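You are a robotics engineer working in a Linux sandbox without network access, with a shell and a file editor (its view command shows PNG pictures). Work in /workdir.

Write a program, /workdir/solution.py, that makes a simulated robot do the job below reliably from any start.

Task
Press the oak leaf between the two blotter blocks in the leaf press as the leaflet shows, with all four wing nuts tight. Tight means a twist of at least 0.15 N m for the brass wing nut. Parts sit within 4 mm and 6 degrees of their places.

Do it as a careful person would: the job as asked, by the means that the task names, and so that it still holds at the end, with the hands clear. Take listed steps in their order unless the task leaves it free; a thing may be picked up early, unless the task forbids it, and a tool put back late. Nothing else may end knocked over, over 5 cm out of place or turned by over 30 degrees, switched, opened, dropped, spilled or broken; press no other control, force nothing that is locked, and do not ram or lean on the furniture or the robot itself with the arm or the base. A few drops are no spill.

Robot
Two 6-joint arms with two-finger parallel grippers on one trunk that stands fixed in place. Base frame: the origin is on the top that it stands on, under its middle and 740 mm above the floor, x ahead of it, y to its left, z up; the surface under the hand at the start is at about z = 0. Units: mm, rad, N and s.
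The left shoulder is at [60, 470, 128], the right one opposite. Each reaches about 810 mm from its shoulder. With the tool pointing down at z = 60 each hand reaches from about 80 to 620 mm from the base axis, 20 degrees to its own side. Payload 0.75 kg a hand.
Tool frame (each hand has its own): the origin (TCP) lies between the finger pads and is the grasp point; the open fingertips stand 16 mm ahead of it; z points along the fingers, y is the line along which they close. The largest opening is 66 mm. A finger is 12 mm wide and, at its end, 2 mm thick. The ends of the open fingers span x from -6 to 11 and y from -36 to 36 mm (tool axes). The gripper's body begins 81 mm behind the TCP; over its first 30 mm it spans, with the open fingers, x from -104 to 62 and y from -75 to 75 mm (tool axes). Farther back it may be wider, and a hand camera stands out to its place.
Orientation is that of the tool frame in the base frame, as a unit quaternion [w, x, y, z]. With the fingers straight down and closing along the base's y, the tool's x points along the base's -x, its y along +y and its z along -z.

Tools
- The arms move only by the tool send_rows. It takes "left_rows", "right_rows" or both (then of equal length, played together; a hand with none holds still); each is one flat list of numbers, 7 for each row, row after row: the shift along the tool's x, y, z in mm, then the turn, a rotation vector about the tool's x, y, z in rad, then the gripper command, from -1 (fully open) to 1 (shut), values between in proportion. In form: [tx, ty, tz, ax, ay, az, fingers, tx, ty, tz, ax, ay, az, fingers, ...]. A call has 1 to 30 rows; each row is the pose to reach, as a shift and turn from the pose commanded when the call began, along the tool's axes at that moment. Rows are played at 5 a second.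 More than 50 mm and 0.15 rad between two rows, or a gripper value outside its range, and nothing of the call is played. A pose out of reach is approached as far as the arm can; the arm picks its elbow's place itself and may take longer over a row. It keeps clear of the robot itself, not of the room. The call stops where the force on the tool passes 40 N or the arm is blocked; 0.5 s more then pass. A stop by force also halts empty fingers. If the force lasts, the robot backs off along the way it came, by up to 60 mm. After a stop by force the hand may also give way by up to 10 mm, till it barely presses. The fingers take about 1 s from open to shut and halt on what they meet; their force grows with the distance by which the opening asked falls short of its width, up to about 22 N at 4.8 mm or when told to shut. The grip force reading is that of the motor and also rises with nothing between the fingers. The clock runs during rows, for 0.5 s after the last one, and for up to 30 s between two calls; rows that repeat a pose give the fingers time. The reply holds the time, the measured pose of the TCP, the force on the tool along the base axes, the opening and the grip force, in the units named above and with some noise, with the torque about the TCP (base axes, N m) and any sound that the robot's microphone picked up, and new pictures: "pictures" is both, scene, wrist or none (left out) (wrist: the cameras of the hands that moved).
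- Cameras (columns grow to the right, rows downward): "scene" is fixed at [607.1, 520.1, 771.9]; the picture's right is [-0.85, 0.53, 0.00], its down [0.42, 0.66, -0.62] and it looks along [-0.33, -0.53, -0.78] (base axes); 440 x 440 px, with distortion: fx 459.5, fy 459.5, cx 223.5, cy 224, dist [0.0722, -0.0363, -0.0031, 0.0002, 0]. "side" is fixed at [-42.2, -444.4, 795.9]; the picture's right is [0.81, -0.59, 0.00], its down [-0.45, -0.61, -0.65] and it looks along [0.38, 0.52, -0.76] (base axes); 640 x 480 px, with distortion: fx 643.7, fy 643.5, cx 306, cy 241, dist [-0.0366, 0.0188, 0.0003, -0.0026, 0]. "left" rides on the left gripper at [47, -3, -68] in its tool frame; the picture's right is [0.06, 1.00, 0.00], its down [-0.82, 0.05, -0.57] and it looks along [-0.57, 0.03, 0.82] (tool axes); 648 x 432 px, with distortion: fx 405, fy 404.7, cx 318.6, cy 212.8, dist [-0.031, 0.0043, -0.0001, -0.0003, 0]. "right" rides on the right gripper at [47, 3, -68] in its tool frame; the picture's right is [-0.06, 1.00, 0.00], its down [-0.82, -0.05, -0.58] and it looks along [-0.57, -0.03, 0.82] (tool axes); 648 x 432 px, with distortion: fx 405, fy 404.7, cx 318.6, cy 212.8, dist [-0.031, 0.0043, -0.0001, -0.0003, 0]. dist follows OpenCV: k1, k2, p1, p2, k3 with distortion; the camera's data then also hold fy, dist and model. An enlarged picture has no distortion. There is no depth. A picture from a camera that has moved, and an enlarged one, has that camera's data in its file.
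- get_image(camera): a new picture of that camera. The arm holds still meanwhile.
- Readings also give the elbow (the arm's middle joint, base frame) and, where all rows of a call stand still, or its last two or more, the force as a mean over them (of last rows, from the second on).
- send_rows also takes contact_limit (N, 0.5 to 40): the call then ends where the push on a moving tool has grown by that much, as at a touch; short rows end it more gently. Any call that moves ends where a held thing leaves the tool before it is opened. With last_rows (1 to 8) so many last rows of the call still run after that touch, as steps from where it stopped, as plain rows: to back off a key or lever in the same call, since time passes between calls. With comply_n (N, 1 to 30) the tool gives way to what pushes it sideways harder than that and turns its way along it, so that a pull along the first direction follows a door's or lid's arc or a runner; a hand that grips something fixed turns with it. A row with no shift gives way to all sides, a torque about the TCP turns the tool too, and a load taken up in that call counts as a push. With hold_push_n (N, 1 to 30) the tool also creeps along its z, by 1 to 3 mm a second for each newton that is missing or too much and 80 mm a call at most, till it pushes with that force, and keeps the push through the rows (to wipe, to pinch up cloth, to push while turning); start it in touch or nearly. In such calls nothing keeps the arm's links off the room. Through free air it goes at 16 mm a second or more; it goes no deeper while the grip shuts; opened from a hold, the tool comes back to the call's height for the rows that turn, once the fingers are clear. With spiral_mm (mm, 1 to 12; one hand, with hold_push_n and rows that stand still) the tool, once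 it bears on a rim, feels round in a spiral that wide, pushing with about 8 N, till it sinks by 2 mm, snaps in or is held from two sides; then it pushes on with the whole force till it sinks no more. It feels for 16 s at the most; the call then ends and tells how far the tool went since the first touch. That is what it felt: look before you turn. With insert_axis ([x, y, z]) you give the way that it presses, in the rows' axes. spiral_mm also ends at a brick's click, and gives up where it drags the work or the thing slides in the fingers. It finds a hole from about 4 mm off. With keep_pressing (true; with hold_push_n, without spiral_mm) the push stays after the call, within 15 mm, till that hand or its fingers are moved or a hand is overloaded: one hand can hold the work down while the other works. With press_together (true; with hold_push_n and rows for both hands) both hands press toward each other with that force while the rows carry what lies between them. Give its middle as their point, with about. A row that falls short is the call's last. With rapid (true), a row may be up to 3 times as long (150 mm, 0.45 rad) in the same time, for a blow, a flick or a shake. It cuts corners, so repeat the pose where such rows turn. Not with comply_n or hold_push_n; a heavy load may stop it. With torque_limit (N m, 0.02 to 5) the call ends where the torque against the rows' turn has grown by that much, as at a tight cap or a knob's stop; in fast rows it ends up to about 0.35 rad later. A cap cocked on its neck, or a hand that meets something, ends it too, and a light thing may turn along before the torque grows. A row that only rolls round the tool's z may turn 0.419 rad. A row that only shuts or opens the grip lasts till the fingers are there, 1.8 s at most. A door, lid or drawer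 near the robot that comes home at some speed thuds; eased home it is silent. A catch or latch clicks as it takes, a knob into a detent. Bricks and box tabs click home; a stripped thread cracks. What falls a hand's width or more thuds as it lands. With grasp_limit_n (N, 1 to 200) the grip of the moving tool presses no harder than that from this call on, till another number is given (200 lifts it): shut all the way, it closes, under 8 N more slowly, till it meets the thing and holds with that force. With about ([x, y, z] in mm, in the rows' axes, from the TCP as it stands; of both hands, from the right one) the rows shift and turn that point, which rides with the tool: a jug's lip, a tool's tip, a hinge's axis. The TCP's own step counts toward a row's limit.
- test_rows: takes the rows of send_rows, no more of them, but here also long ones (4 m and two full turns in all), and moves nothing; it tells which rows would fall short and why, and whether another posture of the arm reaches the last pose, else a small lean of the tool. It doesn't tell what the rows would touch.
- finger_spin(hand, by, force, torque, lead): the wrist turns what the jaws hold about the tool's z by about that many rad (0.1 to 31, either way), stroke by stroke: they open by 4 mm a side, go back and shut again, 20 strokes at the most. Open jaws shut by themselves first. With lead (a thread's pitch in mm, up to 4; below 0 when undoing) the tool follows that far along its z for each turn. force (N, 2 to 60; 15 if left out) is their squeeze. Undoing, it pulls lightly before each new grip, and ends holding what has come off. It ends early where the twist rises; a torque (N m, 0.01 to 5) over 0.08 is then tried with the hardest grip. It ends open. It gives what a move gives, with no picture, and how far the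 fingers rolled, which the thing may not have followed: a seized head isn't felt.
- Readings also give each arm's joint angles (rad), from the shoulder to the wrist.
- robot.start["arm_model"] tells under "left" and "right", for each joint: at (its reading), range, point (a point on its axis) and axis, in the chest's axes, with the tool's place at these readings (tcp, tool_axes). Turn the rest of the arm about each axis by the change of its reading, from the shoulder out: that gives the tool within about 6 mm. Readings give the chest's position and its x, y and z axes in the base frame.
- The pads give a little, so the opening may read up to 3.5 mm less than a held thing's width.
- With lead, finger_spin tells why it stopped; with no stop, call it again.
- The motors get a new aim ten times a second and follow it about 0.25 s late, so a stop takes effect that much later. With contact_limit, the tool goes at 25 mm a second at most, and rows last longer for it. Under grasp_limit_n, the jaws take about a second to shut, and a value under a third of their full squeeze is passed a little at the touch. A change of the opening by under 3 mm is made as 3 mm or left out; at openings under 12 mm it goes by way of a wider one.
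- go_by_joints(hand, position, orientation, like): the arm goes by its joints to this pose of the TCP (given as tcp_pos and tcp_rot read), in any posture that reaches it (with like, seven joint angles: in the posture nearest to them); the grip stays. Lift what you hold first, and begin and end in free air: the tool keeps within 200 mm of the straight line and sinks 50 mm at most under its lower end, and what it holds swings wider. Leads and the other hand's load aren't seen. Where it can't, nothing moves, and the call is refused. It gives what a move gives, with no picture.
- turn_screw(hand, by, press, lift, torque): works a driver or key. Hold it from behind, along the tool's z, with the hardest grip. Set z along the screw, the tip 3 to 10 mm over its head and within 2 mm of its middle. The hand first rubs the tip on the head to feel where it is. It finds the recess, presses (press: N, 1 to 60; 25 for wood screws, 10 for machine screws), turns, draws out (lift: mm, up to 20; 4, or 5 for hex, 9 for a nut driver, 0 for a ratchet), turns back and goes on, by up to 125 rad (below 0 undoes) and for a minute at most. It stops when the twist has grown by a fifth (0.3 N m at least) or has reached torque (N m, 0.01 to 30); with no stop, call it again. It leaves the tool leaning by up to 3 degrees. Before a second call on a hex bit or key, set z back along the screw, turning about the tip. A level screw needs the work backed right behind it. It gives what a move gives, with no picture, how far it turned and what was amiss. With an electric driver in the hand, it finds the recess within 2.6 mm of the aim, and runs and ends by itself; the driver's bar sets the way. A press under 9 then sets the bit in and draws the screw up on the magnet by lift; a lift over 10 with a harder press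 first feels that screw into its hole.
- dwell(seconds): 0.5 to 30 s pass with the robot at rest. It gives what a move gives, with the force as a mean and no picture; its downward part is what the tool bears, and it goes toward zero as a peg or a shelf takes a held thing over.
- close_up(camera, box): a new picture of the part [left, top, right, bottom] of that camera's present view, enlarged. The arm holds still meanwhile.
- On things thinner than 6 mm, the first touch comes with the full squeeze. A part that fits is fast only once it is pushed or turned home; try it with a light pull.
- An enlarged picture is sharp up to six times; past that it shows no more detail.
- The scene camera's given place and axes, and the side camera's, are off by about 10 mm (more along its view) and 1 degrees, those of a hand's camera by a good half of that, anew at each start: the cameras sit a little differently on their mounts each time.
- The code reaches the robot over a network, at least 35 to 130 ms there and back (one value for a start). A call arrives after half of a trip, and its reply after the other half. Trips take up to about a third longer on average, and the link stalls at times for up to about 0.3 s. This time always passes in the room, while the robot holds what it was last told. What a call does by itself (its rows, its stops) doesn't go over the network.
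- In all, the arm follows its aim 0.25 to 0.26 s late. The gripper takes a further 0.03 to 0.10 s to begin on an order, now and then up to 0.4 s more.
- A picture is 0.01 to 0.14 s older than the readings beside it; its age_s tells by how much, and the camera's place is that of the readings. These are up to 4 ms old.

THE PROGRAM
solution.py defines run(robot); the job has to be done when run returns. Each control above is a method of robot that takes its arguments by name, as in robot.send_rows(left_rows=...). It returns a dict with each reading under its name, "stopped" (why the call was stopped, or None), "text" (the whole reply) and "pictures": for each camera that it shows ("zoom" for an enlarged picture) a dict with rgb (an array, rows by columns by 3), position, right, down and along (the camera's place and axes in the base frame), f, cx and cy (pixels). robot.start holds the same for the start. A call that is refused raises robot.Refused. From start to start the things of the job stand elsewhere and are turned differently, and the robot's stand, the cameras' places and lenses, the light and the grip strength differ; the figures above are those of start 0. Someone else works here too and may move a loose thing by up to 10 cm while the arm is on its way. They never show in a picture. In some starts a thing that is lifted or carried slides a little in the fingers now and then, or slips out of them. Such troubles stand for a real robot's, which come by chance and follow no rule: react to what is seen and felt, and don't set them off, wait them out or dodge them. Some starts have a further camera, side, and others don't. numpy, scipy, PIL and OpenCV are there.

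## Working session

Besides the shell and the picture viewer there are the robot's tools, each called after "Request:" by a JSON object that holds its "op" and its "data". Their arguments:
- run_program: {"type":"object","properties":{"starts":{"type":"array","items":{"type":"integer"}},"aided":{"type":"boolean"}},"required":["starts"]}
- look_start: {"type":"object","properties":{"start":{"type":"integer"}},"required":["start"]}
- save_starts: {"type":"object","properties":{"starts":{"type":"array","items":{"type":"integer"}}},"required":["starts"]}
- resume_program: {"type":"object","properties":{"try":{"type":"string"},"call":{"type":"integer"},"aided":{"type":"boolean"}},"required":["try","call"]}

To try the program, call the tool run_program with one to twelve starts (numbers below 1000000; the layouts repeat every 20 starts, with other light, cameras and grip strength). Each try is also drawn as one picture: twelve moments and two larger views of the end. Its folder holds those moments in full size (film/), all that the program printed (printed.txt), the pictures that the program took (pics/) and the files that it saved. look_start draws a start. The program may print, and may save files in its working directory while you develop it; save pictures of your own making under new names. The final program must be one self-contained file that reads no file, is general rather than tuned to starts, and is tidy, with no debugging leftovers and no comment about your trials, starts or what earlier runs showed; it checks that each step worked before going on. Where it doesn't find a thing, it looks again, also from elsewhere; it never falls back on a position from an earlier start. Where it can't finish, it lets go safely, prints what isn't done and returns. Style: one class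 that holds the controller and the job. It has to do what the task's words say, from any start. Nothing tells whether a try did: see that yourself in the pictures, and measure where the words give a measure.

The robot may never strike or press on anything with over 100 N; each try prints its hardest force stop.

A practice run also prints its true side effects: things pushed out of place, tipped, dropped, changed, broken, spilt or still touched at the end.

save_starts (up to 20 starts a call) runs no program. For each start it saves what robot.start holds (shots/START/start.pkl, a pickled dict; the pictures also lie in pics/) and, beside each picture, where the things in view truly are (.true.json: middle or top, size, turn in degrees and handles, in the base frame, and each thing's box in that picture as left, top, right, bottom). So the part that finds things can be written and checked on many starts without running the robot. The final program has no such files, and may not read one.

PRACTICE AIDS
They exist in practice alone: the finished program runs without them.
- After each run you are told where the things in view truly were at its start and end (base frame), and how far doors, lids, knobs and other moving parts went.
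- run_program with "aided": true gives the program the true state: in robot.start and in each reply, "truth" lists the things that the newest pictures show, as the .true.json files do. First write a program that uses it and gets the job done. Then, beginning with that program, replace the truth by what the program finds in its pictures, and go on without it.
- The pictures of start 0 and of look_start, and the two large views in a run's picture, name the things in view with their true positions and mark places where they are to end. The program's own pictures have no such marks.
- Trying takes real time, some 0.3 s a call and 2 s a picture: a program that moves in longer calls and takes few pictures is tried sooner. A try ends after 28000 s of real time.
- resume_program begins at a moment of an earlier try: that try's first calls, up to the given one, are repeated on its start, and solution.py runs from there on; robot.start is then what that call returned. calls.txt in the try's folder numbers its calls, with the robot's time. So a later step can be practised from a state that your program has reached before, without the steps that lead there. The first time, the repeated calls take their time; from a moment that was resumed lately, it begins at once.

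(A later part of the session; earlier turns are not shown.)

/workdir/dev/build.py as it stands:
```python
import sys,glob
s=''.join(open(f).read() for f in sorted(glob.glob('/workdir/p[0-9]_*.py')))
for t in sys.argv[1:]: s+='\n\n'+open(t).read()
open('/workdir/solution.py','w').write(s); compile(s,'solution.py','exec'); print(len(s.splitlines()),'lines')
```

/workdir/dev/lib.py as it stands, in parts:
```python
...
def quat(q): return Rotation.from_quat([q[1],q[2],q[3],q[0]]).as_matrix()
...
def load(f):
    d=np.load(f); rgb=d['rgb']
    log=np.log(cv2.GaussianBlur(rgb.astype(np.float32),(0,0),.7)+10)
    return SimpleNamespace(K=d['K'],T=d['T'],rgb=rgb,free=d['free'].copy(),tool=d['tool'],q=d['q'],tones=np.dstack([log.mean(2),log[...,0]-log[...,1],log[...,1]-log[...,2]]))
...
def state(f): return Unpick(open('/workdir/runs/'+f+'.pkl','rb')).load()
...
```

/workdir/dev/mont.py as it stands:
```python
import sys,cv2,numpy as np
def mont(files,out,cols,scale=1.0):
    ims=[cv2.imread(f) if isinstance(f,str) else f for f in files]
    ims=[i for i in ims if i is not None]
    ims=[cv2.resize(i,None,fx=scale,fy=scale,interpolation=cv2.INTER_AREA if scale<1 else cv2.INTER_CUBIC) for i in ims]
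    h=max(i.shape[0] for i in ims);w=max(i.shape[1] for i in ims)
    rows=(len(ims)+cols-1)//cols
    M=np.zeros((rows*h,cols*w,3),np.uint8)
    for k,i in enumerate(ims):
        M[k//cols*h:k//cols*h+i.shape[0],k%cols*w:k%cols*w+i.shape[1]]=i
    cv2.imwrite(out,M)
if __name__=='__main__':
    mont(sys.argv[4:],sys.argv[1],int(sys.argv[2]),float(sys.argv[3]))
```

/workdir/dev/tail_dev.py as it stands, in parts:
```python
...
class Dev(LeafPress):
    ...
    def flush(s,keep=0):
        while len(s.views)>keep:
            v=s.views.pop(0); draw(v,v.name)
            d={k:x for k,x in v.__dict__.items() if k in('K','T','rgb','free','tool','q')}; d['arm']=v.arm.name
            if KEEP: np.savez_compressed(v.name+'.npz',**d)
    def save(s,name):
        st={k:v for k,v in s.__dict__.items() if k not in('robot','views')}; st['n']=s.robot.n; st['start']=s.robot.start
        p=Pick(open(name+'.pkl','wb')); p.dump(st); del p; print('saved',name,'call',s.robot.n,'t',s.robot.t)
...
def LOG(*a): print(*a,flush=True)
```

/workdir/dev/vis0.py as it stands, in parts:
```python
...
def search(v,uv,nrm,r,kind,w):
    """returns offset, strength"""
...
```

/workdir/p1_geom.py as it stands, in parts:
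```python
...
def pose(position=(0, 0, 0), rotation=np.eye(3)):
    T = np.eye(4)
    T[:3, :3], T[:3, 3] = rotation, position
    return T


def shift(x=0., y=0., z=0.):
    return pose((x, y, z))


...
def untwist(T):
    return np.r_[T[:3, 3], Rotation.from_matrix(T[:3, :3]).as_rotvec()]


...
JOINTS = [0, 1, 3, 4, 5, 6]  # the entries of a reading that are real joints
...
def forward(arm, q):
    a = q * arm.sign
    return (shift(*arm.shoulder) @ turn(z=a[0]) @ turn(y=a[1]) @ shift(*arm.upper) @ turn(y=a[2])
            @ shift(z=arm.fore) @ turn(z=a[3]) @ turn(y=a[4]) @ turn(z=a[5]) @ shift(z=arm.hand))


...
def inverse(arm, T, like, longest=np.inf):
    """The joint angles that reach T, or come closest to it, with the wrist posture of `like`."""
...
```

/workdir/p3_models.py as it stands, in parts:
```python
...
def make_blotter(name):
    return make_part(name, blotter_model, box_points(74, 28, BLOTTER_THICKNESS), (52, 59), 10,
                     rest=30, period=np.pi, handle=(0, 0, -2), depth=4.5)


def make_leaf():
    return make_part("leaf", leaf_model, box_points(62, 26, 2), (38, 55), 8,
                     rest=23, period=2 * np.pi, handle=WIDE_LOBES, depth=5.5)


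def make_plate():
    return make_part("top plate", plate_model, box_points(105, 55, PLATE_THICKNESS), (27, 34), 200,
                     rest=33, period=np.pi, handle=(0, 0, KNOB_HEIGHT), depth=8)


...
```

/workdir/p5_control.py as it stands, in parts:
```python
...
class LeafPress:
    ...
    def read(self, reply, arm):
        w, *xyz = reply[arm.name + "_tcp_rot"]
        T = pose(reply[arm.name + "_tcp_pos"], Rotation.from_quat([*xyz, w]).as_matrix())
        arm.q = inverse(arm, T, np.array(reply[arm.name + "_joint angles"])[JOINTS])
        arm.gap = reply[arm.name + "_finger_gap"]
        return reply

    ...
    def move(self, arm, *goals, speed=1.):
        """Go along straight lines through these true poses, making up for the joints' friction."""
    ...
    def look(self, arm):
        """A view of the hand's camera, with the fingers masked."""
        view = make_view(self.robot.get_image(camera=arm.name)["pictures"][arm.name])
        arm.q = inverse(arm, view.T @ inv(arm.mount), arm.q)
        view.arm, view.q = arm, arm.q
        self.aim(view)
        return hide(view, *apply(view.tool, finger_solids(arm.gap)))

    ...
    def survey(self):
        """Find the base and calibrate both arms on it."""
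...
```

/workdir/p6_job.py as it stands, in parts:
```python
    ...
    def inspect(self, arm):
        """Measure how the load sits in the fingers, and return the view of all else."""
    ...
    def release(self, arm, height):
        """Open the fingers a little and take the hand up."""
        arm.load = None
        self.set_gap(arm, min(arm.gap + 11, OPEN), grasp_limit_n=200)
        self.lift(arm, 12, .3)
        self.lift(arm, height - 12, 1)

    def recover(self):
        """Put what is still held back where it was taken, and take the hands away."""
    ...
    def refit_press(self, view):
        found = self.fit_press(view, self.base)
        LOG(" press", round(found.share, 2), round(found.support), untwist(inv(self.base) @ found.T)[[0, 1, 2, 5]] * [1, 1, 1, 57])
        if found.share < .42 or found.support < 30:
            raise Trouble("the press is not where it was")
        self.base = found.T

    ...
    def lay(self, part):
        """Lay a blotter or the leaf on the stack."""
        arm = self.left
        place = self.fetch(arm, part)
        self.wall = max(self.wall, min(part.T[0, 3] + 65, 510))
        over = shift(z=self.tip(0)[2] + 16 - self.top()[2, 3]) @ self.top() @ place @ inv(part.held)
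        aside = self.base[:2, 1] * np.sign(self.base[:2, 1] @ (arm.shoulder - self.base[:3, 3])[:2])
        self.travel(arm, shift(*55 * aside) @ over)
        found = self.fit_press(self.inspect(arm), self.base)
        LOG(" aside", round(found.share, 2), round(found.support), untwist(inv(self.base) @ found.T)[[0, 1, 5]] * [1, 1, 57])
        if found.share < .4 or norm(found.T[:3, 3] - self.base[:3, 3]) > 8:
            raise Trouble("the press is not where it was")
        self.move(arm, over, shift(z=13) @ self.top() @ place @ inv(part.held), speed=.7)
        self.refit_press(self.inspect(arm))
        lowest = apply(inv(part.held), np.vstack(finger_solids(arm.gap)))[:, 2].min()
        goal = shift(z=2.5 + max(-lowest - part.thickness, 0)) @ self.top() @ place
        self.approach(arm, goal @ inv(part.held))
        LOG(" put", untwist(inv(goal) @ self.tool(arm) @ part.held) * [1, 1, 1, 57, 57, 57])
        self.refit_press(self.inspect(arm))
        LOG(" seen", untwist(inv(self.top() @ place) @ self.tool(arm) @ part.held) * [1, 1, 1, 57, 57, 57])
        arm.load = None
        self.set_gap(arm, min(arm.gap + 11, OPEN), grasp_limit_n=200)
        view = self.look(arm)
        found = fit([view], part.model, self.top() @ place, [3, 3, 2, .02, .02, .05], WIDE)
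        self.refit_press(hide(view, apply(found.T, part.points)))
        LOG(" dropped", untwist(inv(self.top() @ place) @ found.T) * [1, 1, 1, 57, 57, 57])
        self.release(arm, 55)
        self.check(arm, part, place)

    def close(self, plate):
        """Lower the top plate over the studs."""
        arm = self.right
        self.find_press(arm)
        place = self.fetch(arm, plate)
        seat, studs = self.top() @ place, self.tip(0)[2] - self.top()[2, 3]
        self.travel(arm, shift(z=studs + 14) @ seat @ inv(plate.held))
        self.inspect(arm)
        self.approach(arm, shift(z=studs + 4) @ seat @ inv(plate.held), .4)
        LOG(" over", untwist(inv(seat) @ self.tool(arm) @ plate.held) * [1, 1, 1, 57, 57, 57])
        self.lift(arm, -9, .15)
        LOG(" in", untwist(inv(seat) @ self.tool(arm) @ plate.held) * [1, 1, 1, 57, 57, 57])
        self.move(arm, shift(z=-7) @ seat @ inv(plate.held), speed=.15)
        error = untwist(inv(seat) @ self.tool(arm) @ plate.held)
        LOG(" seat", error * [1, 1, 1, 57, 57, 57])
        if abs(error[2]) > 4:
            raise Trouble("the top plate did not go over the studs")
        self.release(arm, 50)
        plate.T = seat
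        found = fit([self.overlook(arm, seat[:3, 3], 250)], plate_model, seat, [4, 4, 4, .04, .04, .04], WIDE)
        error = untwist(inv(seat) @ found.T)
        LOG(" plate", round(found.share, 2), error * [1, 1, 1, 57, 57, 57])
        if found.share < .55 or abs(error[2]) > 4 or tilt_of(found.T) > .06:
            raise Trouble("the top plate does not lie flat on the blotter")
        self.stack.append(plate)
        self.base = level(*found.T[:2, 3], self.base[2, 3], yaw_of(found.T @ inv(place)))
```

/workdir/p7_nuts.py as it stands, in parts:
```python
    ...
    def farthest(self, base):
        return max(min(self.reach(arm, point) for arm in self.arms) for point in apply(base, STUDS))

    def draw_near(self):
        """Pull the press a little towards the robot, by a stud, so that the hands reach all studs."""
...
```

Request:
{"op": "resume_program", "data": {"try": "024_start9", "call": 34}}

```text
start 9: the program ran to its end; ended at 202 s after 88 calls; force stops 0; side effects: none; picture: runs/025_start9/film.png
truly, at the start (base frame, mm): leaf press base middle [255.0, 85.0, 40.0], turned -90.0 degrees; blotter block middle [210.0, 320.0, 26.0], turned -90.0 degrees; blotter block middle [390.0, 320.0, 26.0], turned -90.0 degrees; orange oak leaf middle [300.0, 325.0, 22.0], turned -90.0 degrees; press top plate middle [230.0, -155.0, 43.0], turned -90.0 degrees; brass wing nut middle [335.0, -115.0, 20.0], turned -90.0 degrees; brass wing nut middle [405.0, -115.0, 20.0], turned -90.0 degrees; brass wing nut middle [335.0, -195.0, 20.0], turned -90.0 degrees; brass wing nut middle [423.0, -216.0, 16.0], turned -118.0 degrees; press parts board middle [305.0, 85.0, 11.0], turned -90.0 degrees; leaf press leaflet middle [566.0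, 109.0, 133.0], turned -91.0 degrees
truly, at the end (base frame, mm): leaf press base middle [255.0, 85.0, 40.0], turned -90.0 degrees; blotter block middle [256.0, 87.0, 44.0], turned -90.0 degrees; blotter block middle [255.0, 87.0, 34.0], turned -90.0 degrees; orange oak leaf middle [256.0, 91.0, 39.0], turned -90.0 degrees; press top plate middle [230.0, -155.0, 43.0], turned -90.0 degrees; brass wing nut middle [335.0, -115.0, 20.0], turned -90.0 degrees; brass wing nut middle [405.0, -115.0, 20.0], turned -90.0 degrees; brass wing nut middle [335.0, -195.0, 20.0], turned -90.0 degrees; brass wing nut middle [423.0, -216.0, 16.0], turned -118.0 degrees; press parts board middle [305.0, 85.0, 11.0], turned -90.0 degrees; leaf press leaflet middle [566.0, 109.0, 133.0], turned -91.0 degrees
lower blotter [391.55 318.1   29.6   89.71   3.07]
 refit 1.0 57 [ 1.64  0.24  0.41 -0.2   0.54 -0.12]
 at [-0.14  0.1  -0.57]
 held lower blotter 1.0 [-1.49 -0.33  0.8  -0.42  0.65  0.01] 55.4
 aside 1.0 34 [-0.58 -1.26  0.19]
 held lower blotter 1.0 [ 0.25  0.07  0.15  0.07 -0.02 -0.03] 55.4
 press 0.94 72 [ 2.51  0.29 -1.93  0.07]
 put [-0.33  0.71  0.23 -0.2  -0.03 -0.06]
 held lower blotter 1.0 [ 0.04 -0.01  0.01  0.04  0.04 -0.  ] 55.4
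 press 0.88 70 [-2.08 -0.39  0.17 -0.  ]
 seen [ 3.22  0.17  2.11 -0.26 -0.   -0.15]
 press 0.87 76 [ 0.27  0.07 -0.04 -0.01]
 dropped [ 3.21  0.16  0.37 -0.25  0.7  -0.15]
 press 0.97 122 [ 0.89  0.32  0.25 -0.  ]
 check 1.0 [ 1.8  -0.36  0.23 -0.18]
leaf [301.18 318.77  25.33 -90.47   1.21]
 refit 0.87 83 [-2.55 -0.11 -0.13  0.26  0.09 -0.11]
 at [-0.13  0.46 -0.86]
 held leaf 0.73 [0.55 0.22 0.47 0.11 0.69 1.23] 51.2
 aside 0.99 17 [-0.21  0.84  0.47]
 held leaf 0.75 [-0.03 -0.01  0.08  0.09  0.15 -0.11] 51.2
 press 0.93 88 [ 0.81 -0.14 -0.63 -0.14]
 put [-0.3  -0.03 -0.28  0.31  0.2   0.03]
 held leaf 0.76 [ 0.04  0.01 -0.05  0.02 -0.14  0.03] 51.2
 press 0.9 81 [ 0.01 -0.17  0.22 -0.06]
 seen [-1.97  0.78  5.77  0.4  -0.   -0.02]
 press 0.91 89 [-0.08  0.16  0.04  0.13]
 dropped [-1.7   1.08  2.29  0.06  0.27 -0.15]
 press 0.97 119 [-0.7   0.19  0.08  0.09]
 check 0.96 [-1.74  1.2   2.06 -0.27]
upper blotter [211.46 319.47  29.46  89.42   0.41]
 refit 1.0 57 [ 1.63  0.65  0.39 -0.36  0.65  0.2 ]
 at [-0.07 -0.06 -1.3 ]
 held upper blotter 0.98 [-1.75 -0.36  0.52 -0.26  0.62  0.19] 55.4
 aside 0.97 16 [-1.57  0.15  0.46]
 held upper blotter 0.96 [ 0.31  0.08  0.1  -0.03  0.   -0.03] 55.4
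 press 0.94 74 [ 0.45  0.02  0.04 -0.01]
 put [ 0.   -0.14  0.24 -0.   -0.01  0.26]
 held upper blotter 1.0 [-0.11 -0.03  0.01  0.18  0.06  0.  ] 55.4
 press 0.91 71 [ 0.27 -0.29 -0.01 -0.  ]
 seen [ 1.08 -0.94  2.5   0.11  0.09  0.11]
 press 0.93 81 [-0.03  0.03  0.    0.01]
 dropped [ 1.18 -1.    0.35 -0.03  0.69  0.06]
 press 0.97 126 [-0.9   0.26  0.25 -0.01]
 check 1.0 [ 1.58 -1.06  0.03  0.05]
```

Request:
{"op": "resume_program", "data": {"try": "024_start19", "call": 33}}

```text
start 19: the program ran to its end; ended at 195 s after 92 calls; force stops 0; side effects: none; picture: runs/026_start19/film.png
truly, at the start (base frame, mm): leaf press base middle [251.0, 67.0, 40.0], turned 104.0 degrees; blotter block middle [212.0, 284.0, 26.0], turned -91.0 degrees; blotter block middle [392.0, 280.0, 26.0], turned -91.0 degrees; orange oak leaf middle [302.0, 287.0, 22.0], turned -91.0 degrees; press top plate middle [221.0, -191.0, 43.0], turned -91.0 degrees; brass wing nut middle [327.0, -154.0, 20.0], turned -91.0 degrees; brass wing nut middle [397.0, -155.0, 20.0], turned -91.0 degrees; brass wing nut middle [312.0, -249.0, 16.0], turned -128.0 degrees; brass wing nut middle [392.0, -263.0, 16.0], turned -113.0 degrees; press parts board middle [302.0, 47.0, 11.0], turned -91.0 degrees; leaf press leaflet middle [575.0, 35.0, 133.0], turned -90.0 degrees
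truly, at the end (base frame, mm): leaf press base middle [251.0, 67.0, 40.0], turned 104.0 degrees; blotter block middle [250.0, 68.0, 44.0], turned -76.0 degrees; blotter block middle [250.0, 66.0, 34.0], turned -76.0 degrees; orange oak leaf middle [249.0, 71.0, 39.0], turned -76.0 degrees; press top plate middle [221.0, -191.0, 43.0], turned -91.0 degrees; brass wing nut middle [327.0, -154.0, 20.0], turned -91.0 degrees; brass wing nut middle [397.0, -155.0, 20.0], turned -91.0 degrees; brass wing nut middle [312.0, -249.0, 16.0], turned -128.0 degrees; brass wing nut middle [392.0, -263.0, 16.0], turned -113.0 degrees; press parts board middle [302.0, 47.0, 11.0], turned -91.0 degrees; leaf press leaflet middle [575.0, 35.0, 133.0], turned -90.0 degrees
lower blotter [388.5  283.26  30.74  89.73   7.05]
 refit 1.0 60 [-0.39  0.84 -1.82 -0.13  0.22 -0.  ]
 at [-0.35  0.38 -0.62]
 held lower blotter 0.98 [-0.58  0.04  1.12 -0.1   0.23  0.33] 55.5
 aside 1.0 37 [-2.64 -0.71  0.14]
 held lower blotter 0.96 [ 0.17  0.05  0.14  0.04 -0.11  0.07] 55.5
 press 0.91 73 [ 0.11  1.74 -1.48 -0.01]
 put [-1.78 -0.56  0.99 -0.36 -0.04 -0.01]
 held lower blotter 1.0 [-0.17  0.01  0.   -0.05 -0.01  0.  ] 55.5
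 press 0.87 75 [-0.41  0.06  0.15 -0.01]
 seen [-0.65  0.81  3.27 -0.43 -0.12 -0.04]
 press 0.88 83 [ 0.08 -0.02  0.05  0.01]
 dropped [-0.62  0.99  0.71 -0.25  0.42 -0.01]
 press 0.97 116 [ 0.25 -0.28  0.29  0.05]
 check 1.0 [-0.89  0.87  0.72 -0.04]
leaf [299.31 283.9   23.86 -90.4    0.88]
 refit 0.79 79 [-1.04 -1.57  0.63  0.24  0.66  0.02]
 at [-0.43  0.25 -1.34]
 held leaf 0.75 [ 0.14  0.61  0.07  0.45  1.12 -0.47] 51.3
 aside 1.0 21 [1.06 1.09 0.23]
 held leaf 0.81 [-0.03  0.06  0.06 -0.18  0.2   0.02] 51.3
 press 0.89 84 [-0.27  0.1  -0.44 -0.11]
 put [-0.34  0.29 -0.04  0.2   0.31  0.02]
 held leaf 0.76 [-0.   -0.04 -0.01  0.26 -0.15 -0.01] 51.3
 press 0.96 89 [ 0.11  0.04 -0.07 -0.05]
 seen [-0.76 -0.82  5.36  0.37  0.13 -0.06]
 press 0.88 91 [-0.05  0.37 -0.07  0.09]
 dropped [-0.41 -1.1   1.8   0.34  0.54 -0.19]
 press 0.97 116 [ 0.36 -0.31  0.29  0.11]
 check 0.96 [ 0.14 -0.86  1.48 -0.33]
upper blotter [210.18 284.67  29.37  89.67   5.12]
 refit 1.0 59 [ 1.2   2.43  0.48 -0.14  0.14  0.15]
 at [-0.37 -0.08 -0.59]
 held upper blotter 0.98 [-0.85 -0.17 -0.08 -0.26  0.46 -0.08] 55.5
 aside 1.0 18 [-0.35 -0.34  0.07]
 held upper blotter 0.96 [-0.06  0.06  0.12 -0.05 -0.16  0.08] 55.5
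 press 0.88 70 [ 0.62  0.04 -0.24 -0.07]
 put [-0.14 -0.47 -0.65 -0.03 -0.03  0.01]
 held upper blotter 1.0 [ 0.06  0.02  0.02 -0.06  0.05 -0.  ] 55.5
 press 0.9 75 [-0.9  -0.26  0.1  -0.  ]
 seen [ 1.62  0.96  1.62 -0.2  -0.05 -0.04]
 press 0.88 80 [-0.16  0.25  0.1  -0.01]
 dropped [ 1.69  0.97  0.61 -0.08  0.43 -0.04]
 press 0.97 126 [ 0.53 -0.35  0.1   0.06]
 check 1.0 [ 1.51  0.92  0.58 -0.03]
```

```bash
cd /workdir && sed -n 1,75p runs/024_start9/texts.txt; ls runs/024_start9/pics | head; cat runs/024_start9/pics/*left.json | head -c 1500
```

```text
## 1 go_by_joints {'hand': 'left', 'position': [319.57376544581786, 148.93863489800404, 233.4089218201287], 'orientation': [0.002836387715153209, 0.003060334898300505, 0.9999847414026177, -0.0036202509553014926], 'like': [0.89082, 0.17802607481564842, 0.0, 1.32493, 0.00017, 1.62944, 0.88471]} [] 
time: 0.8
left_tcp_pos: [319.8, 148.7, 224.2]
left_tcp_rot: [-0.004, 0.003, 1.0, 0.006]
left_force: [4.4, -4.1, 3.0]
left_wrist_torque: [0.26, 0.14, 0.0]
left_finger_gap: 66.1
left_finger_force: 0.0
left_joint angles: [0.89, 0.194, 0.0, 1.333, 0.0, 1.63, 0.885]
right_tcp_pos: [334.4, -110.9, 257.2]
right_tcp_rot: [-0.006, -0.004, 1.0, -0.004]
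right_force: [-0.9, 0.0, 1.1]
right_wrist_torque: [0.06, -0.1, -0.05]
right_finger_gap: 66.1
right_finger_force: 0.1
right_joint angles: [0.916, 0.368, 0.0, 0.967, 0.005, 1.822, 0.909]
## 2 send_rows {} [2] 
time: 2.0
left_tcp_pos: [319.8, 148.7, 224.2]
left_tcp_rot: [-0.004, 0.003, 1.0, 0.006]
left_force: [4.1, -3.8, 2.6]
left_mean force: [3.35, -4.36, 2.2]
left_wrist_torque: [0.25, 0.17, 0.02]
left_finger_gap: 66.1
left_finger_force: 0.1
left_joint angles: [0.89, 0.194, 0.0, 1.333, 0.0, 1.628, 0.885]
right_tcp_pos: [334.4, -110.9, 257.2]
right_tcp_rot: [-0.006, -0.004, 1.0, -0.004]
right_force: [-0.5, -0.6, -0.8]
right_mean force: [-0.89, -0.82, -0.53]
right_wrist_torque: [0.0, -0.13, -0.03]
right_finger_gap: 66.1
right_finger_force: 0.0
right_joint angles: [0.916, 0.368, 0.0, 0.967, 0.005, 1.822, 0.909]
left joints allow a turn about the tool's z of: [3.84, -2.094]
## 3 get_image {'camera': 'left'} [] 
taken
## 4 go_by_joints {'hand': 'right', 'position': [334.0768907277219, -112.0245250853681, 267.31927961689496], 'orientation': [0.0023091005450153836, -0.003755672317461483, 0.9999795084526365, 0.004641729735824329], 'like': [0.91647, 0.35106280833125025, 0.0, 0.9575400000000001, 0.00209, 1.82282, 0.90949]} [] 
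time: 4.3
left_tcp_pos: [319.8, 148.8, 224.3]
left_tcp_rot: [-0.004, 0.003, 1.0, 0.005]
left_force: [3.4, -4.2, 1.8]
left_wrist_torque: [0.2, 0.13, -0.02]
left_finger_gap: 66.1
left_finger_force: 0.0
left_joint angles: [0.89, 0.194, 0.0, 1.333, 0.0, 1.628, 0.885]
right_tcp_pos: [334.6, -110.7, 257.2]
right_tcp_rot: [-0.006, -0.004, 1.0, -0.004]
right_force: [5.9, 8.6, 5.4]
right_wrist_torque: [-0.31, 0.08, -0.06]
right_finger_gap: 66.1
right_finger_force: 0.0
right_joint angles: [0.916, 0.368, 0.0, 0.965, 0.005, 1.822, 0.909]
## 5 send_rows {} [2] 
time: 5.3
left_tcp_pos: [319.7, 148.8, 224.3]
left_tcp_rot: [-0.004, 0.003, 1.0, 0.005]
left_force: [3.2, -2.9, 2.0]
left_mean force: [2.84, -3.77, 1.73]
left_wrist_torque: [0.2, 0.09, 0.02]
left_finger_gap: 66.1
left_finger_force: 0.1
left_joint angles: [0.89, 0.194, 0.0, 1.333, 0.0, 1.628, 0.885]
right_tcp_pos: [334.6, -110.6, 257.1]
right_tcp_rot: [-0.006, -0.004, 1.0, -0.004]
right_force: [6.0, 8.2, 5.8]
right_mean force: [6.07, 8.17, 5.38]
right_wrist_torque: [-0.27, 0.07, -0.03]
right_finger_gap: 66.1
right_finger_force: 0.2
right_joint angles: [0.916, 0.368, 0.0, 0.967, 0.005, 1.82, 0.909]
right joints allow a turn about the tool's z of: [2.094, -3.84]
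## 6 get_image {'camera': 'right'} [] 
taken
## 7 send_rows {} [12] 
000_left.json
000_left.png
000_right.json
000_right.png
000_scene.json
000_scene.png
000_side.json
000_side.png
003_left.json
003_left.png
{"position": [274.6, 145.8, 293.6], "right": [-0.0532, 0.9985, 0.0114], "down": [0.8218, 0.0373, 0.5686], "along": [0.5673, 0.0396, -0.8225], "f": 405.0, "cx": 318.6, "cy": 212.8, "fy": 404.7, "dist": [-0.031, 0.0043, -0.0001, -0.0003, 0], "model": "radial", "age_s": 0.029}{"position": [274.6, 145.8, 293.7], "right": [-0.0529, 0.9985, 0.0112], "down": [0.8218, 0.0371, 0.5686], "along": [0.5674, 0.0392, -0.8225], "f": 405.0, "cx": 318.6, "cy": 212.8, "fy": 404.7, "dist": [-0.031, 0.0043, -0.0001, -0.0003, 0], "model": "radial", "age_s": 0.027}{"position": [301.0, 20.7, 364.5], "right": [-0.8899, 0.4549, 0.0329], "down": [0.4554, 0.8903, 0.0078], "along": [-0.0259, 0.022, -0.9994], "f": 405.0, "cx": 318.6, "cy": 212.8, "fy": 404.7, "dist": [-0.031, 0.0043, -0.0001, -0.0003, 0], "model": "radial", "age_s": 0.022}{"position": [260.0, 82.5, 295.0], "right": [-0.9524, -0.3029, 0.0324], "down": [-0.303, 0.9529, 0.001], "along": [-0.0311, -0.0088, -0.9995], "f": 405.0, "cx": 318.6, "cy": 212.8, "fy": 404.7, "dist": [-0.031, 0.0043, -0.0001, -0.0003, 0], "model": "radial", "age_s": 0.035}{"position": [219.8, -69.4, 243.7], "right": [-0.9796, 0.2009, 0.0008], "down": [0.165, 0.8027, 0.573], "along": [0.1144, 0.5615, -0.8196], "f": 405.0, "cx": 318.6, "cy": 212.8, "fy": 404.7, "dist": [-0.031, 0.0043, -0.0001, -0.0003, 0], "model": "radial", "age_s": 0.031}{"position": [163.4, 213.1, 245.1], "right": [0.835, 0.5502, 0.003], "down": [0.4475, -0.6822, 0.5782], "along": [0.3203, -0.4814, -
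```

```bash
cd /workdir && cat > /tmp/a.py <<'E'
exec(open('/workdir/dev/lib.py').read())
import re
for run in sys.argv[1:]:
    txt=open('/workdir/runs/%s/texts.txt'%run).read().split('## ')[1:]
    last=None; print(run)
    for i,t in enumerate(txt):
        n=int(t.split()[0])
        if 'get_image' in t.split('\n')[0]:
            a='left' if 'left' in t.split('\n')[0] else 'right'
            fs=glob.glob('/workdir/runs/%s/pics/%03d_%s.json'%(run,n,a))
            if not fs: continue
            p=json.load(open(fs[0]))
            V=pose(p['position'],Rotation.from_matrix(np.transpose([p['right'],p['down'],p['along']])).as_matrix())
            g=lambda k:json.loads(re.search(a+k+r': (\[.*\])',last).group(1))
            T=pose(g('_tcp_pos'),quat(g('_tcp_rot')))
            print(n,a,(inv(T)@V)[:3,3],untwist(inv(T)@V)[3:]*57.3,'tcp',T[:3,3],'x',T[:3,0])
        else: last=t
E
python3 /tmp/a.py 024_start9
```

```text
024_start9
3 left [ 45.74  -2.34 -69.17] [-28.   -26.5   83.67] tcp [319.8 148.7 224.2] x [-1.    0.01  0.01]
47 left [ -73.78  183.3  -142.42] [ -11.81   44.47 -145.8 ] tcp [200.8  82.7 105.3] x [-0.03  1.    0.  ]
66 left [ 43.39  -0.93 -37.54] [-27.34 -25.95  84.06] tcp [256.   86.   91.9] x [-0.03  1.   -0.  ]
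75 left [ 45.51  54.34 -71.28] [-27.4  -25.77  83.64] tcp [198.8  83.7 103.6] x [-0.03  1.    0.  ]
116 left [277.08  52.66 -41.57] [-28.47 -25.54  84.42] tcp [254.6  70.8 112.9] x [-0.04  1.   -0.02]
131 left [ 34.61 -57.18 -93.31] [-28.68 -27.23  83.84] tcp [255.3  85.4  72.9] x [-0.03  1.    0.01]
175 right [-258.    172.55  -92.02] [  -0.32   31.47 -105.69] tcp [254.2  95.8 236.3] x [0.53 0.6  0.6 ]
```

```bash
cd /workdir && cat > /tmp/a.py <<'E'
exec(open('/workdir/dev/lib.py').read())
import re
for run,ck in zip(sys.argv[1::2],sys.argv[2::2]):
    st=state(ck)
    txt=open('/workdir/runs/%s/texts.txt'%run).read().split('## ')[1:]
    last=None; print(run)
    for i,t in enumerate(txt):
        n=int(t.split()[0])
        if 'get_image' in t.split('\n')[0]:
            f='/workdir/runs/%s/v%03d.npz'%(run,n)
            if not os.path.exists(f): continue
            d=np.load(f); a=str(d['arm']); arm=st[a]
            V=forward(arm,d['q'])
            g=lambda k,s:json.loads(re.search(a+k+r': (\[.*\])',s).group(1))
            T=pose(g('_tcp_pos',last),quat(g('_tcp_rot',last)))
            print(n,a,'tool frame',untwist(inv(T)@V)*[1,1,1,57,57,57],'world',V[:3,3]-T[:3,3],'tcp',T[:3,3],'x',T[:3,0], 'fk',forward(arm,np.array(g('_joint angles',last))[JOINTS])[:3,3]-T[:3,3])
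        else: last=t
E
python3 /tmp/a.py 024_start9 024_start9/cal
```

```text
024_start9
9 left tool frame [ 1.01 -1.31 -0.51 -0.12 -0.04  0.06] world [ 0.87 -1.12  1.  ] tcp [297.2  21.5 280.6] x [-0.41 -0.71  0.57] fk [-0.34 -0.03  0.34]
12 right tool frame [-0.13 -0.39 -0.06 -0.05  0.05 -0.08] world [-0.39 -0.14 -0.02] tcp [251.4  89.2 205.2] x [0.   0.82 0.57] fk [ 0.16 -0.07  0.33]
15 right tool frame [-0.23 -0.26  0.31  0.01  0.05 -0.1 ] world [ 0.32  0.15 -0.31] tcp [218.7 -19.7 171. ] x [-0.26 -0.96 -0.  ] fk [-0.06 -0.1  -0.4 ]
17 right tool frame [-0.08 -0.49  0.19  0.03  0.07  0.  ] world [ 0.27  0.42 -0.17] tcp [337.7  -9.7 149.8] x [ 0.7  -0.69 -0.17] fk [ 0.22 -0.1   0.18]
19 right tool frame [-0.15 -0.58  0.05 -0.11  0.12 -0.06] world [-0.37  0.46 -0.13] tcp [253.6  83.9 204.6] x [0.71 0.41 0.57] fk [0.27 0.19 0.77]
21 right tool frame [-0.22 -0.6  -0.85  0.01  0.15 -0.15] world [-0.85 -0.27  0.58] tcp [253.5  87.1 204.5] x [0.42 0.71 0.57] fk [ 0.12 -0.01 -0.28]
25 left tool frame [ 1.43 -1.42  0.63 -0.17  0.09  0.03] world [ 1.76 -1.11  0.31] tcp [256.6  80.8 211.8] x [ 0.21 -0.79  0.57] fk [-0.25  0.24 -0.16]
27 left tool frame [ 0.47 -1.76  0.66 -0.13 -0.04  0.01] world [ 1.58 -0.91 -0.66] tcp [227.6 -23.8 175.1] x [-0.26 -0.97  0.  ] fk [-0.12  0.07 -0.25]
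29 left tool frame [ 1.31  0.89  0.47 -0.05 -0.09 -0.01] world [ 0.12  1.58 -0.47] tcp [188.6 173.  176.6] x [-0.5   0.87 -0.  ] fk [-0.11  0.25  0.19]
32 left tool frame [ 1.9  -1.46  0.71 -0.09  0.    0.03] world [ 2.43 -0.35  0.5 ] tcp [256.7  85.5 210.1] x [ 0.58 -0.58  0.57] fk [ 0.02 -0.01 -0.  ]
34 left tool frame [ 2.43 -1.35  0.27 -0.08  0.03 -0.03] world [ 2.78 -0.05 -0.27] tcp [345.4  35.1 175.1] x [ 0.86 -0.5  -0.  ] fk [ 0.04 -0.25 -0.18]
36 left tool frame [ 2.02  0.71  0.8  -0.06 -0.02 -0.18] world [0.67 2.13 0.48] tcp [311.8 258.5 250. ] x [-0.01  0.83  0.56] fk [ 0.12  0.56 -0.27]
38 left tool frame [ 1.61  0.86  0.26 -0.11 -0.12 -0.04] world [ 0.8   1.63 -0.28] tcp [391.4 315.9  82.4] x [-0.03  1.   -0.01] fk [-0.12  0.22  0.25]
47 left tool frame [ 1.5   0.67  0.29 -0.11 -0.    0.13] world [ 0.62  1.52 -0.3 ] tcp [200.8  82.7 105.3] x [-0.03  1.    0.  ] fk [-0.19  0.24 -0.5 ]
49 left tool frame [ 1.67  1.08  0.49 -0.05 -0.08  0.1 ] world [ 1.03  1.71 -0.48] tcp [255.7  82.9  60.1] x [-0.03  1.    0.01] fk [0.14 0.2  0.  ]
57 left tool frame [ 1.55  0.76  0.26 -0.07 -0.04  0.06] world [ 0.7   1.58 -0.24] tcp [254.9  84.7 104.4] x [-0.04  1.    0.02] fk [ 0.17  0.14 -0.06]
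64 left tool frame [ 0.71 -0.5  -0.44 -0.14 -0.07  0.05] world [-0.01 -0.6   0.76] tcp [254.4  77.2 261.2] x [-0.69 -0.43  0.58] fk [-0.22  0.09  0.57]
66 left tool frame [ 1.4   0.54  0.34 -0.12 -0.11  0.06] world [ 0.49  1.41 -0.35] tcp [256.   86.   91.9] x [-0.03  1.   -0.  ] fk [-0.4  -0.28  0.19]
75 left tool frame [ 1.71  0.82  0.29 -0.07 -0.09  0.  ] world [ 0.77  1.73 -0.3 ] tcp [198.8  83.7 103.6] x [-0.03  1.    0.  ] fk [0.09 0.37 0.13]
77 left tool frame [ 1.61  0.76  0.65  0.   -0.06  0.02] world [ 0.7   1.63 -0.65] tcp [255.7  85.4  60.3] x [-0.03  1.    0.01] fk [-0.11  0.13 -0.23]
89 left tool frame [ 1.37  0.76  0.21 -0.11 -0.11  0.06] world [ 0.71  1.4  -0.22] tcp [255.2  84.3 105.5] x [-0.03  1.    0.  ] fk [ 0.38 -0.01  0.44]
91 left tool frame [ 1.69  1.04  0.56 -0.08  0.03 -0.03] world [1.   1.74 0.48] tcp [311.6 258.4 242.7] x [-0.02  0.83  0.56] fk [-0.06  0.12  0.  ]
93 left tool frame [ 1.57  0.81  0.29 -0.17  0.02  0.06] world [ 0.75  1.59 -0.32] tcp [300.4 302.3  79.3] x [-0.03  1.   -0.01] fk [ 0.43 -0.25  0.7 ]
106 left tool frame [ 1.62  0.88  0.54 -0.19  0.01  0.07] world [ 0.82  1.64 -0.57] tcp [200.5  69.7  99.5] x [-0.03  1.   -0.01] fk [0.19 0.18 0.4 ]
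108 left tool frame [ 1.45  0.86  0.35 -0.07 -0.06  0.08] world [ 0.81  1.47 -0.39] tcp [255.5  71.2  64. ] x [-0.03  1.   -0.01] fk [0.1  0.17 0.38]
116 left tool frame [ 1.5   1.01  0.42 -0.04 -0.04  0.02] world [ 0.95  1.53 -0.48] tcp [254.6  70.8 112.9] x [-0.04  1.   -0.02] fk [-0.09  0.38 -0.56]
118 left tool frame [ 2.13  1.15  0.38 -0.27 -0.04 -0.03] world [1.1  2.   0.88] tcp [311.6 258.6 250.4] x [-0.02  0.83  0.56] fk [-0.19  0.2   0.56]
120 left tool frame [ 2.09  0.7   0.17 -0.18 -0.1   0.01] world [ 0.66  2.1  -0.19] tcp [209.7 316.5  82.4] x [-0.02  1.   -0.01] fk [ 0.04 -0.06  0.38]
129 left tool frame [ 1.48  0.84  0.38 -0.09 -0.02  0.06] world [ 0.8   1.5  -0.39] tcp [201.2  84.5 106.3] x [-0.03  1.    0.  ] fk [ 0.36  0.06 -0.05]
131 left tool frame [ 1.56  0.7   0.65 -0.15 -0.02  0.08] world [ 0.64  1.58 -0.65] tcp [255.3  85.4  72.9] x [-0.03  1.    0.01] fk [-0.21  0.06 -0.38]
139 left tool frame [ 1.5   1.    0.39 -0.14 -0.08  0.09] world [ 0.94  1.54 -0.4 ] tcp [255.1  85.6 117.1] x [-0.04  1.    0.01] fk [0.38 0.06 0.24]
142 right tool frame [-0.19 -0.49 -0.44 -0.01  0.02 -0.09] world [-0.48 -0.43  0.23] tcp [254.2  98.1 215.5] x [-0.05  0.81  0.58] fk [-0.18  0.05 -0.03]
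144 right tool frame [-0.21 -0.85  0.26 -0.04  0.17 -0.23] world [-0.17 -0.82 -0.36] tcp [ 317.2 -240.1  245.2] x [-0.82  0.19  0.55] fk [-0.04  0.03 -0.39]
146 right tool frame [-0.11 -0.23 -0.    0.04  0.09  0.02] world [0.25 0.05 0.05] tcp [ 228.2 -149.5  111.8] x [-0.19 -0.91 -0.36] fk [0.08 0.04 0.23]
155 right tool frame [ 0.4  -0.12  0.4   0.03  0.09 -0.08] world [ 0.08 -0.26 -0.51] tcp [252.1  90.5 127. ] x [-0.2  -0.92 -0.35] fk [-0.17  0.02  0.34]
175 right tool frame [-0.29 -0.36 -0.33 -0.15  0.07 -0.09] world [-0.55 -0.08  0.08] tcp [254.2  95.8 236.3] x [0.53 0.6  0.6 ] fk [-0.38  0.14 -0.53]
```

```bash
cd /workdir && python3 - <<'E'
s=open('p5_control.py').read()
s=s.replace('''        arm.q = inverse(arm, view.T @ inv(arm.mount), arm.q)
''','''        axes = (view.T @ inv(arm.mount))[:3, :3]  # given more finely than in the arm's readings
        arm.q = inverse(arm, pose(forward(arm, arm.q)[:3, 3], axes), arm.q)
''')
open('p5_control.py','w').write(s)
s=open('p6_job.py').read()
a=s.index('        self.refit_press(self.inspect(arm))\n        LOG(" seen"'); b=s.index('        self.release(arm, 55)\n        self.check')
s=s[:a]+s[b:]
s=s.replace('''        goal = shift(z=2.5 + max(''','''        goal = shift(z=2 + max(''')
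s=s.replace('''        self.move(arm, shift(z=-7) @ seat @ inv(plate.held), speed=.15)
''','''        self.move(arm, seat @ inv(plate.held), speed=.15)
''')
s=s.replace("if abs(error[2]) > 4:\n","if error[2] > 7:\n")
open('p6_job.py','w').write(s)
E
cat > dev/tail_a.py <<'E'
def run(robot):
    J=Dev(robot)
    try:
        J.survey(); J.save('cal')
        while J.farthest(J.base)>585: J.draw_near()
        parts=[make_blotter('lower blotter'),make_leaf(),make_blotter('upper blotter'),make_plate()]
        n=0
        while len(J.stack)<4 and n<3:
            try:
                p=parts[len(J.stack)]
                (J.close if len(J.stack)==3 else J.lay)(p)
            except Trouble as e:
                print('TROUBLE',e,J.robot.n); n+=1; J.recover()
        J.save('closed')
    finally: J.flush()
E
python3 dev/build.py dev/tail_dev.py dev/tail_a.py
```

```text
1344 lines
```

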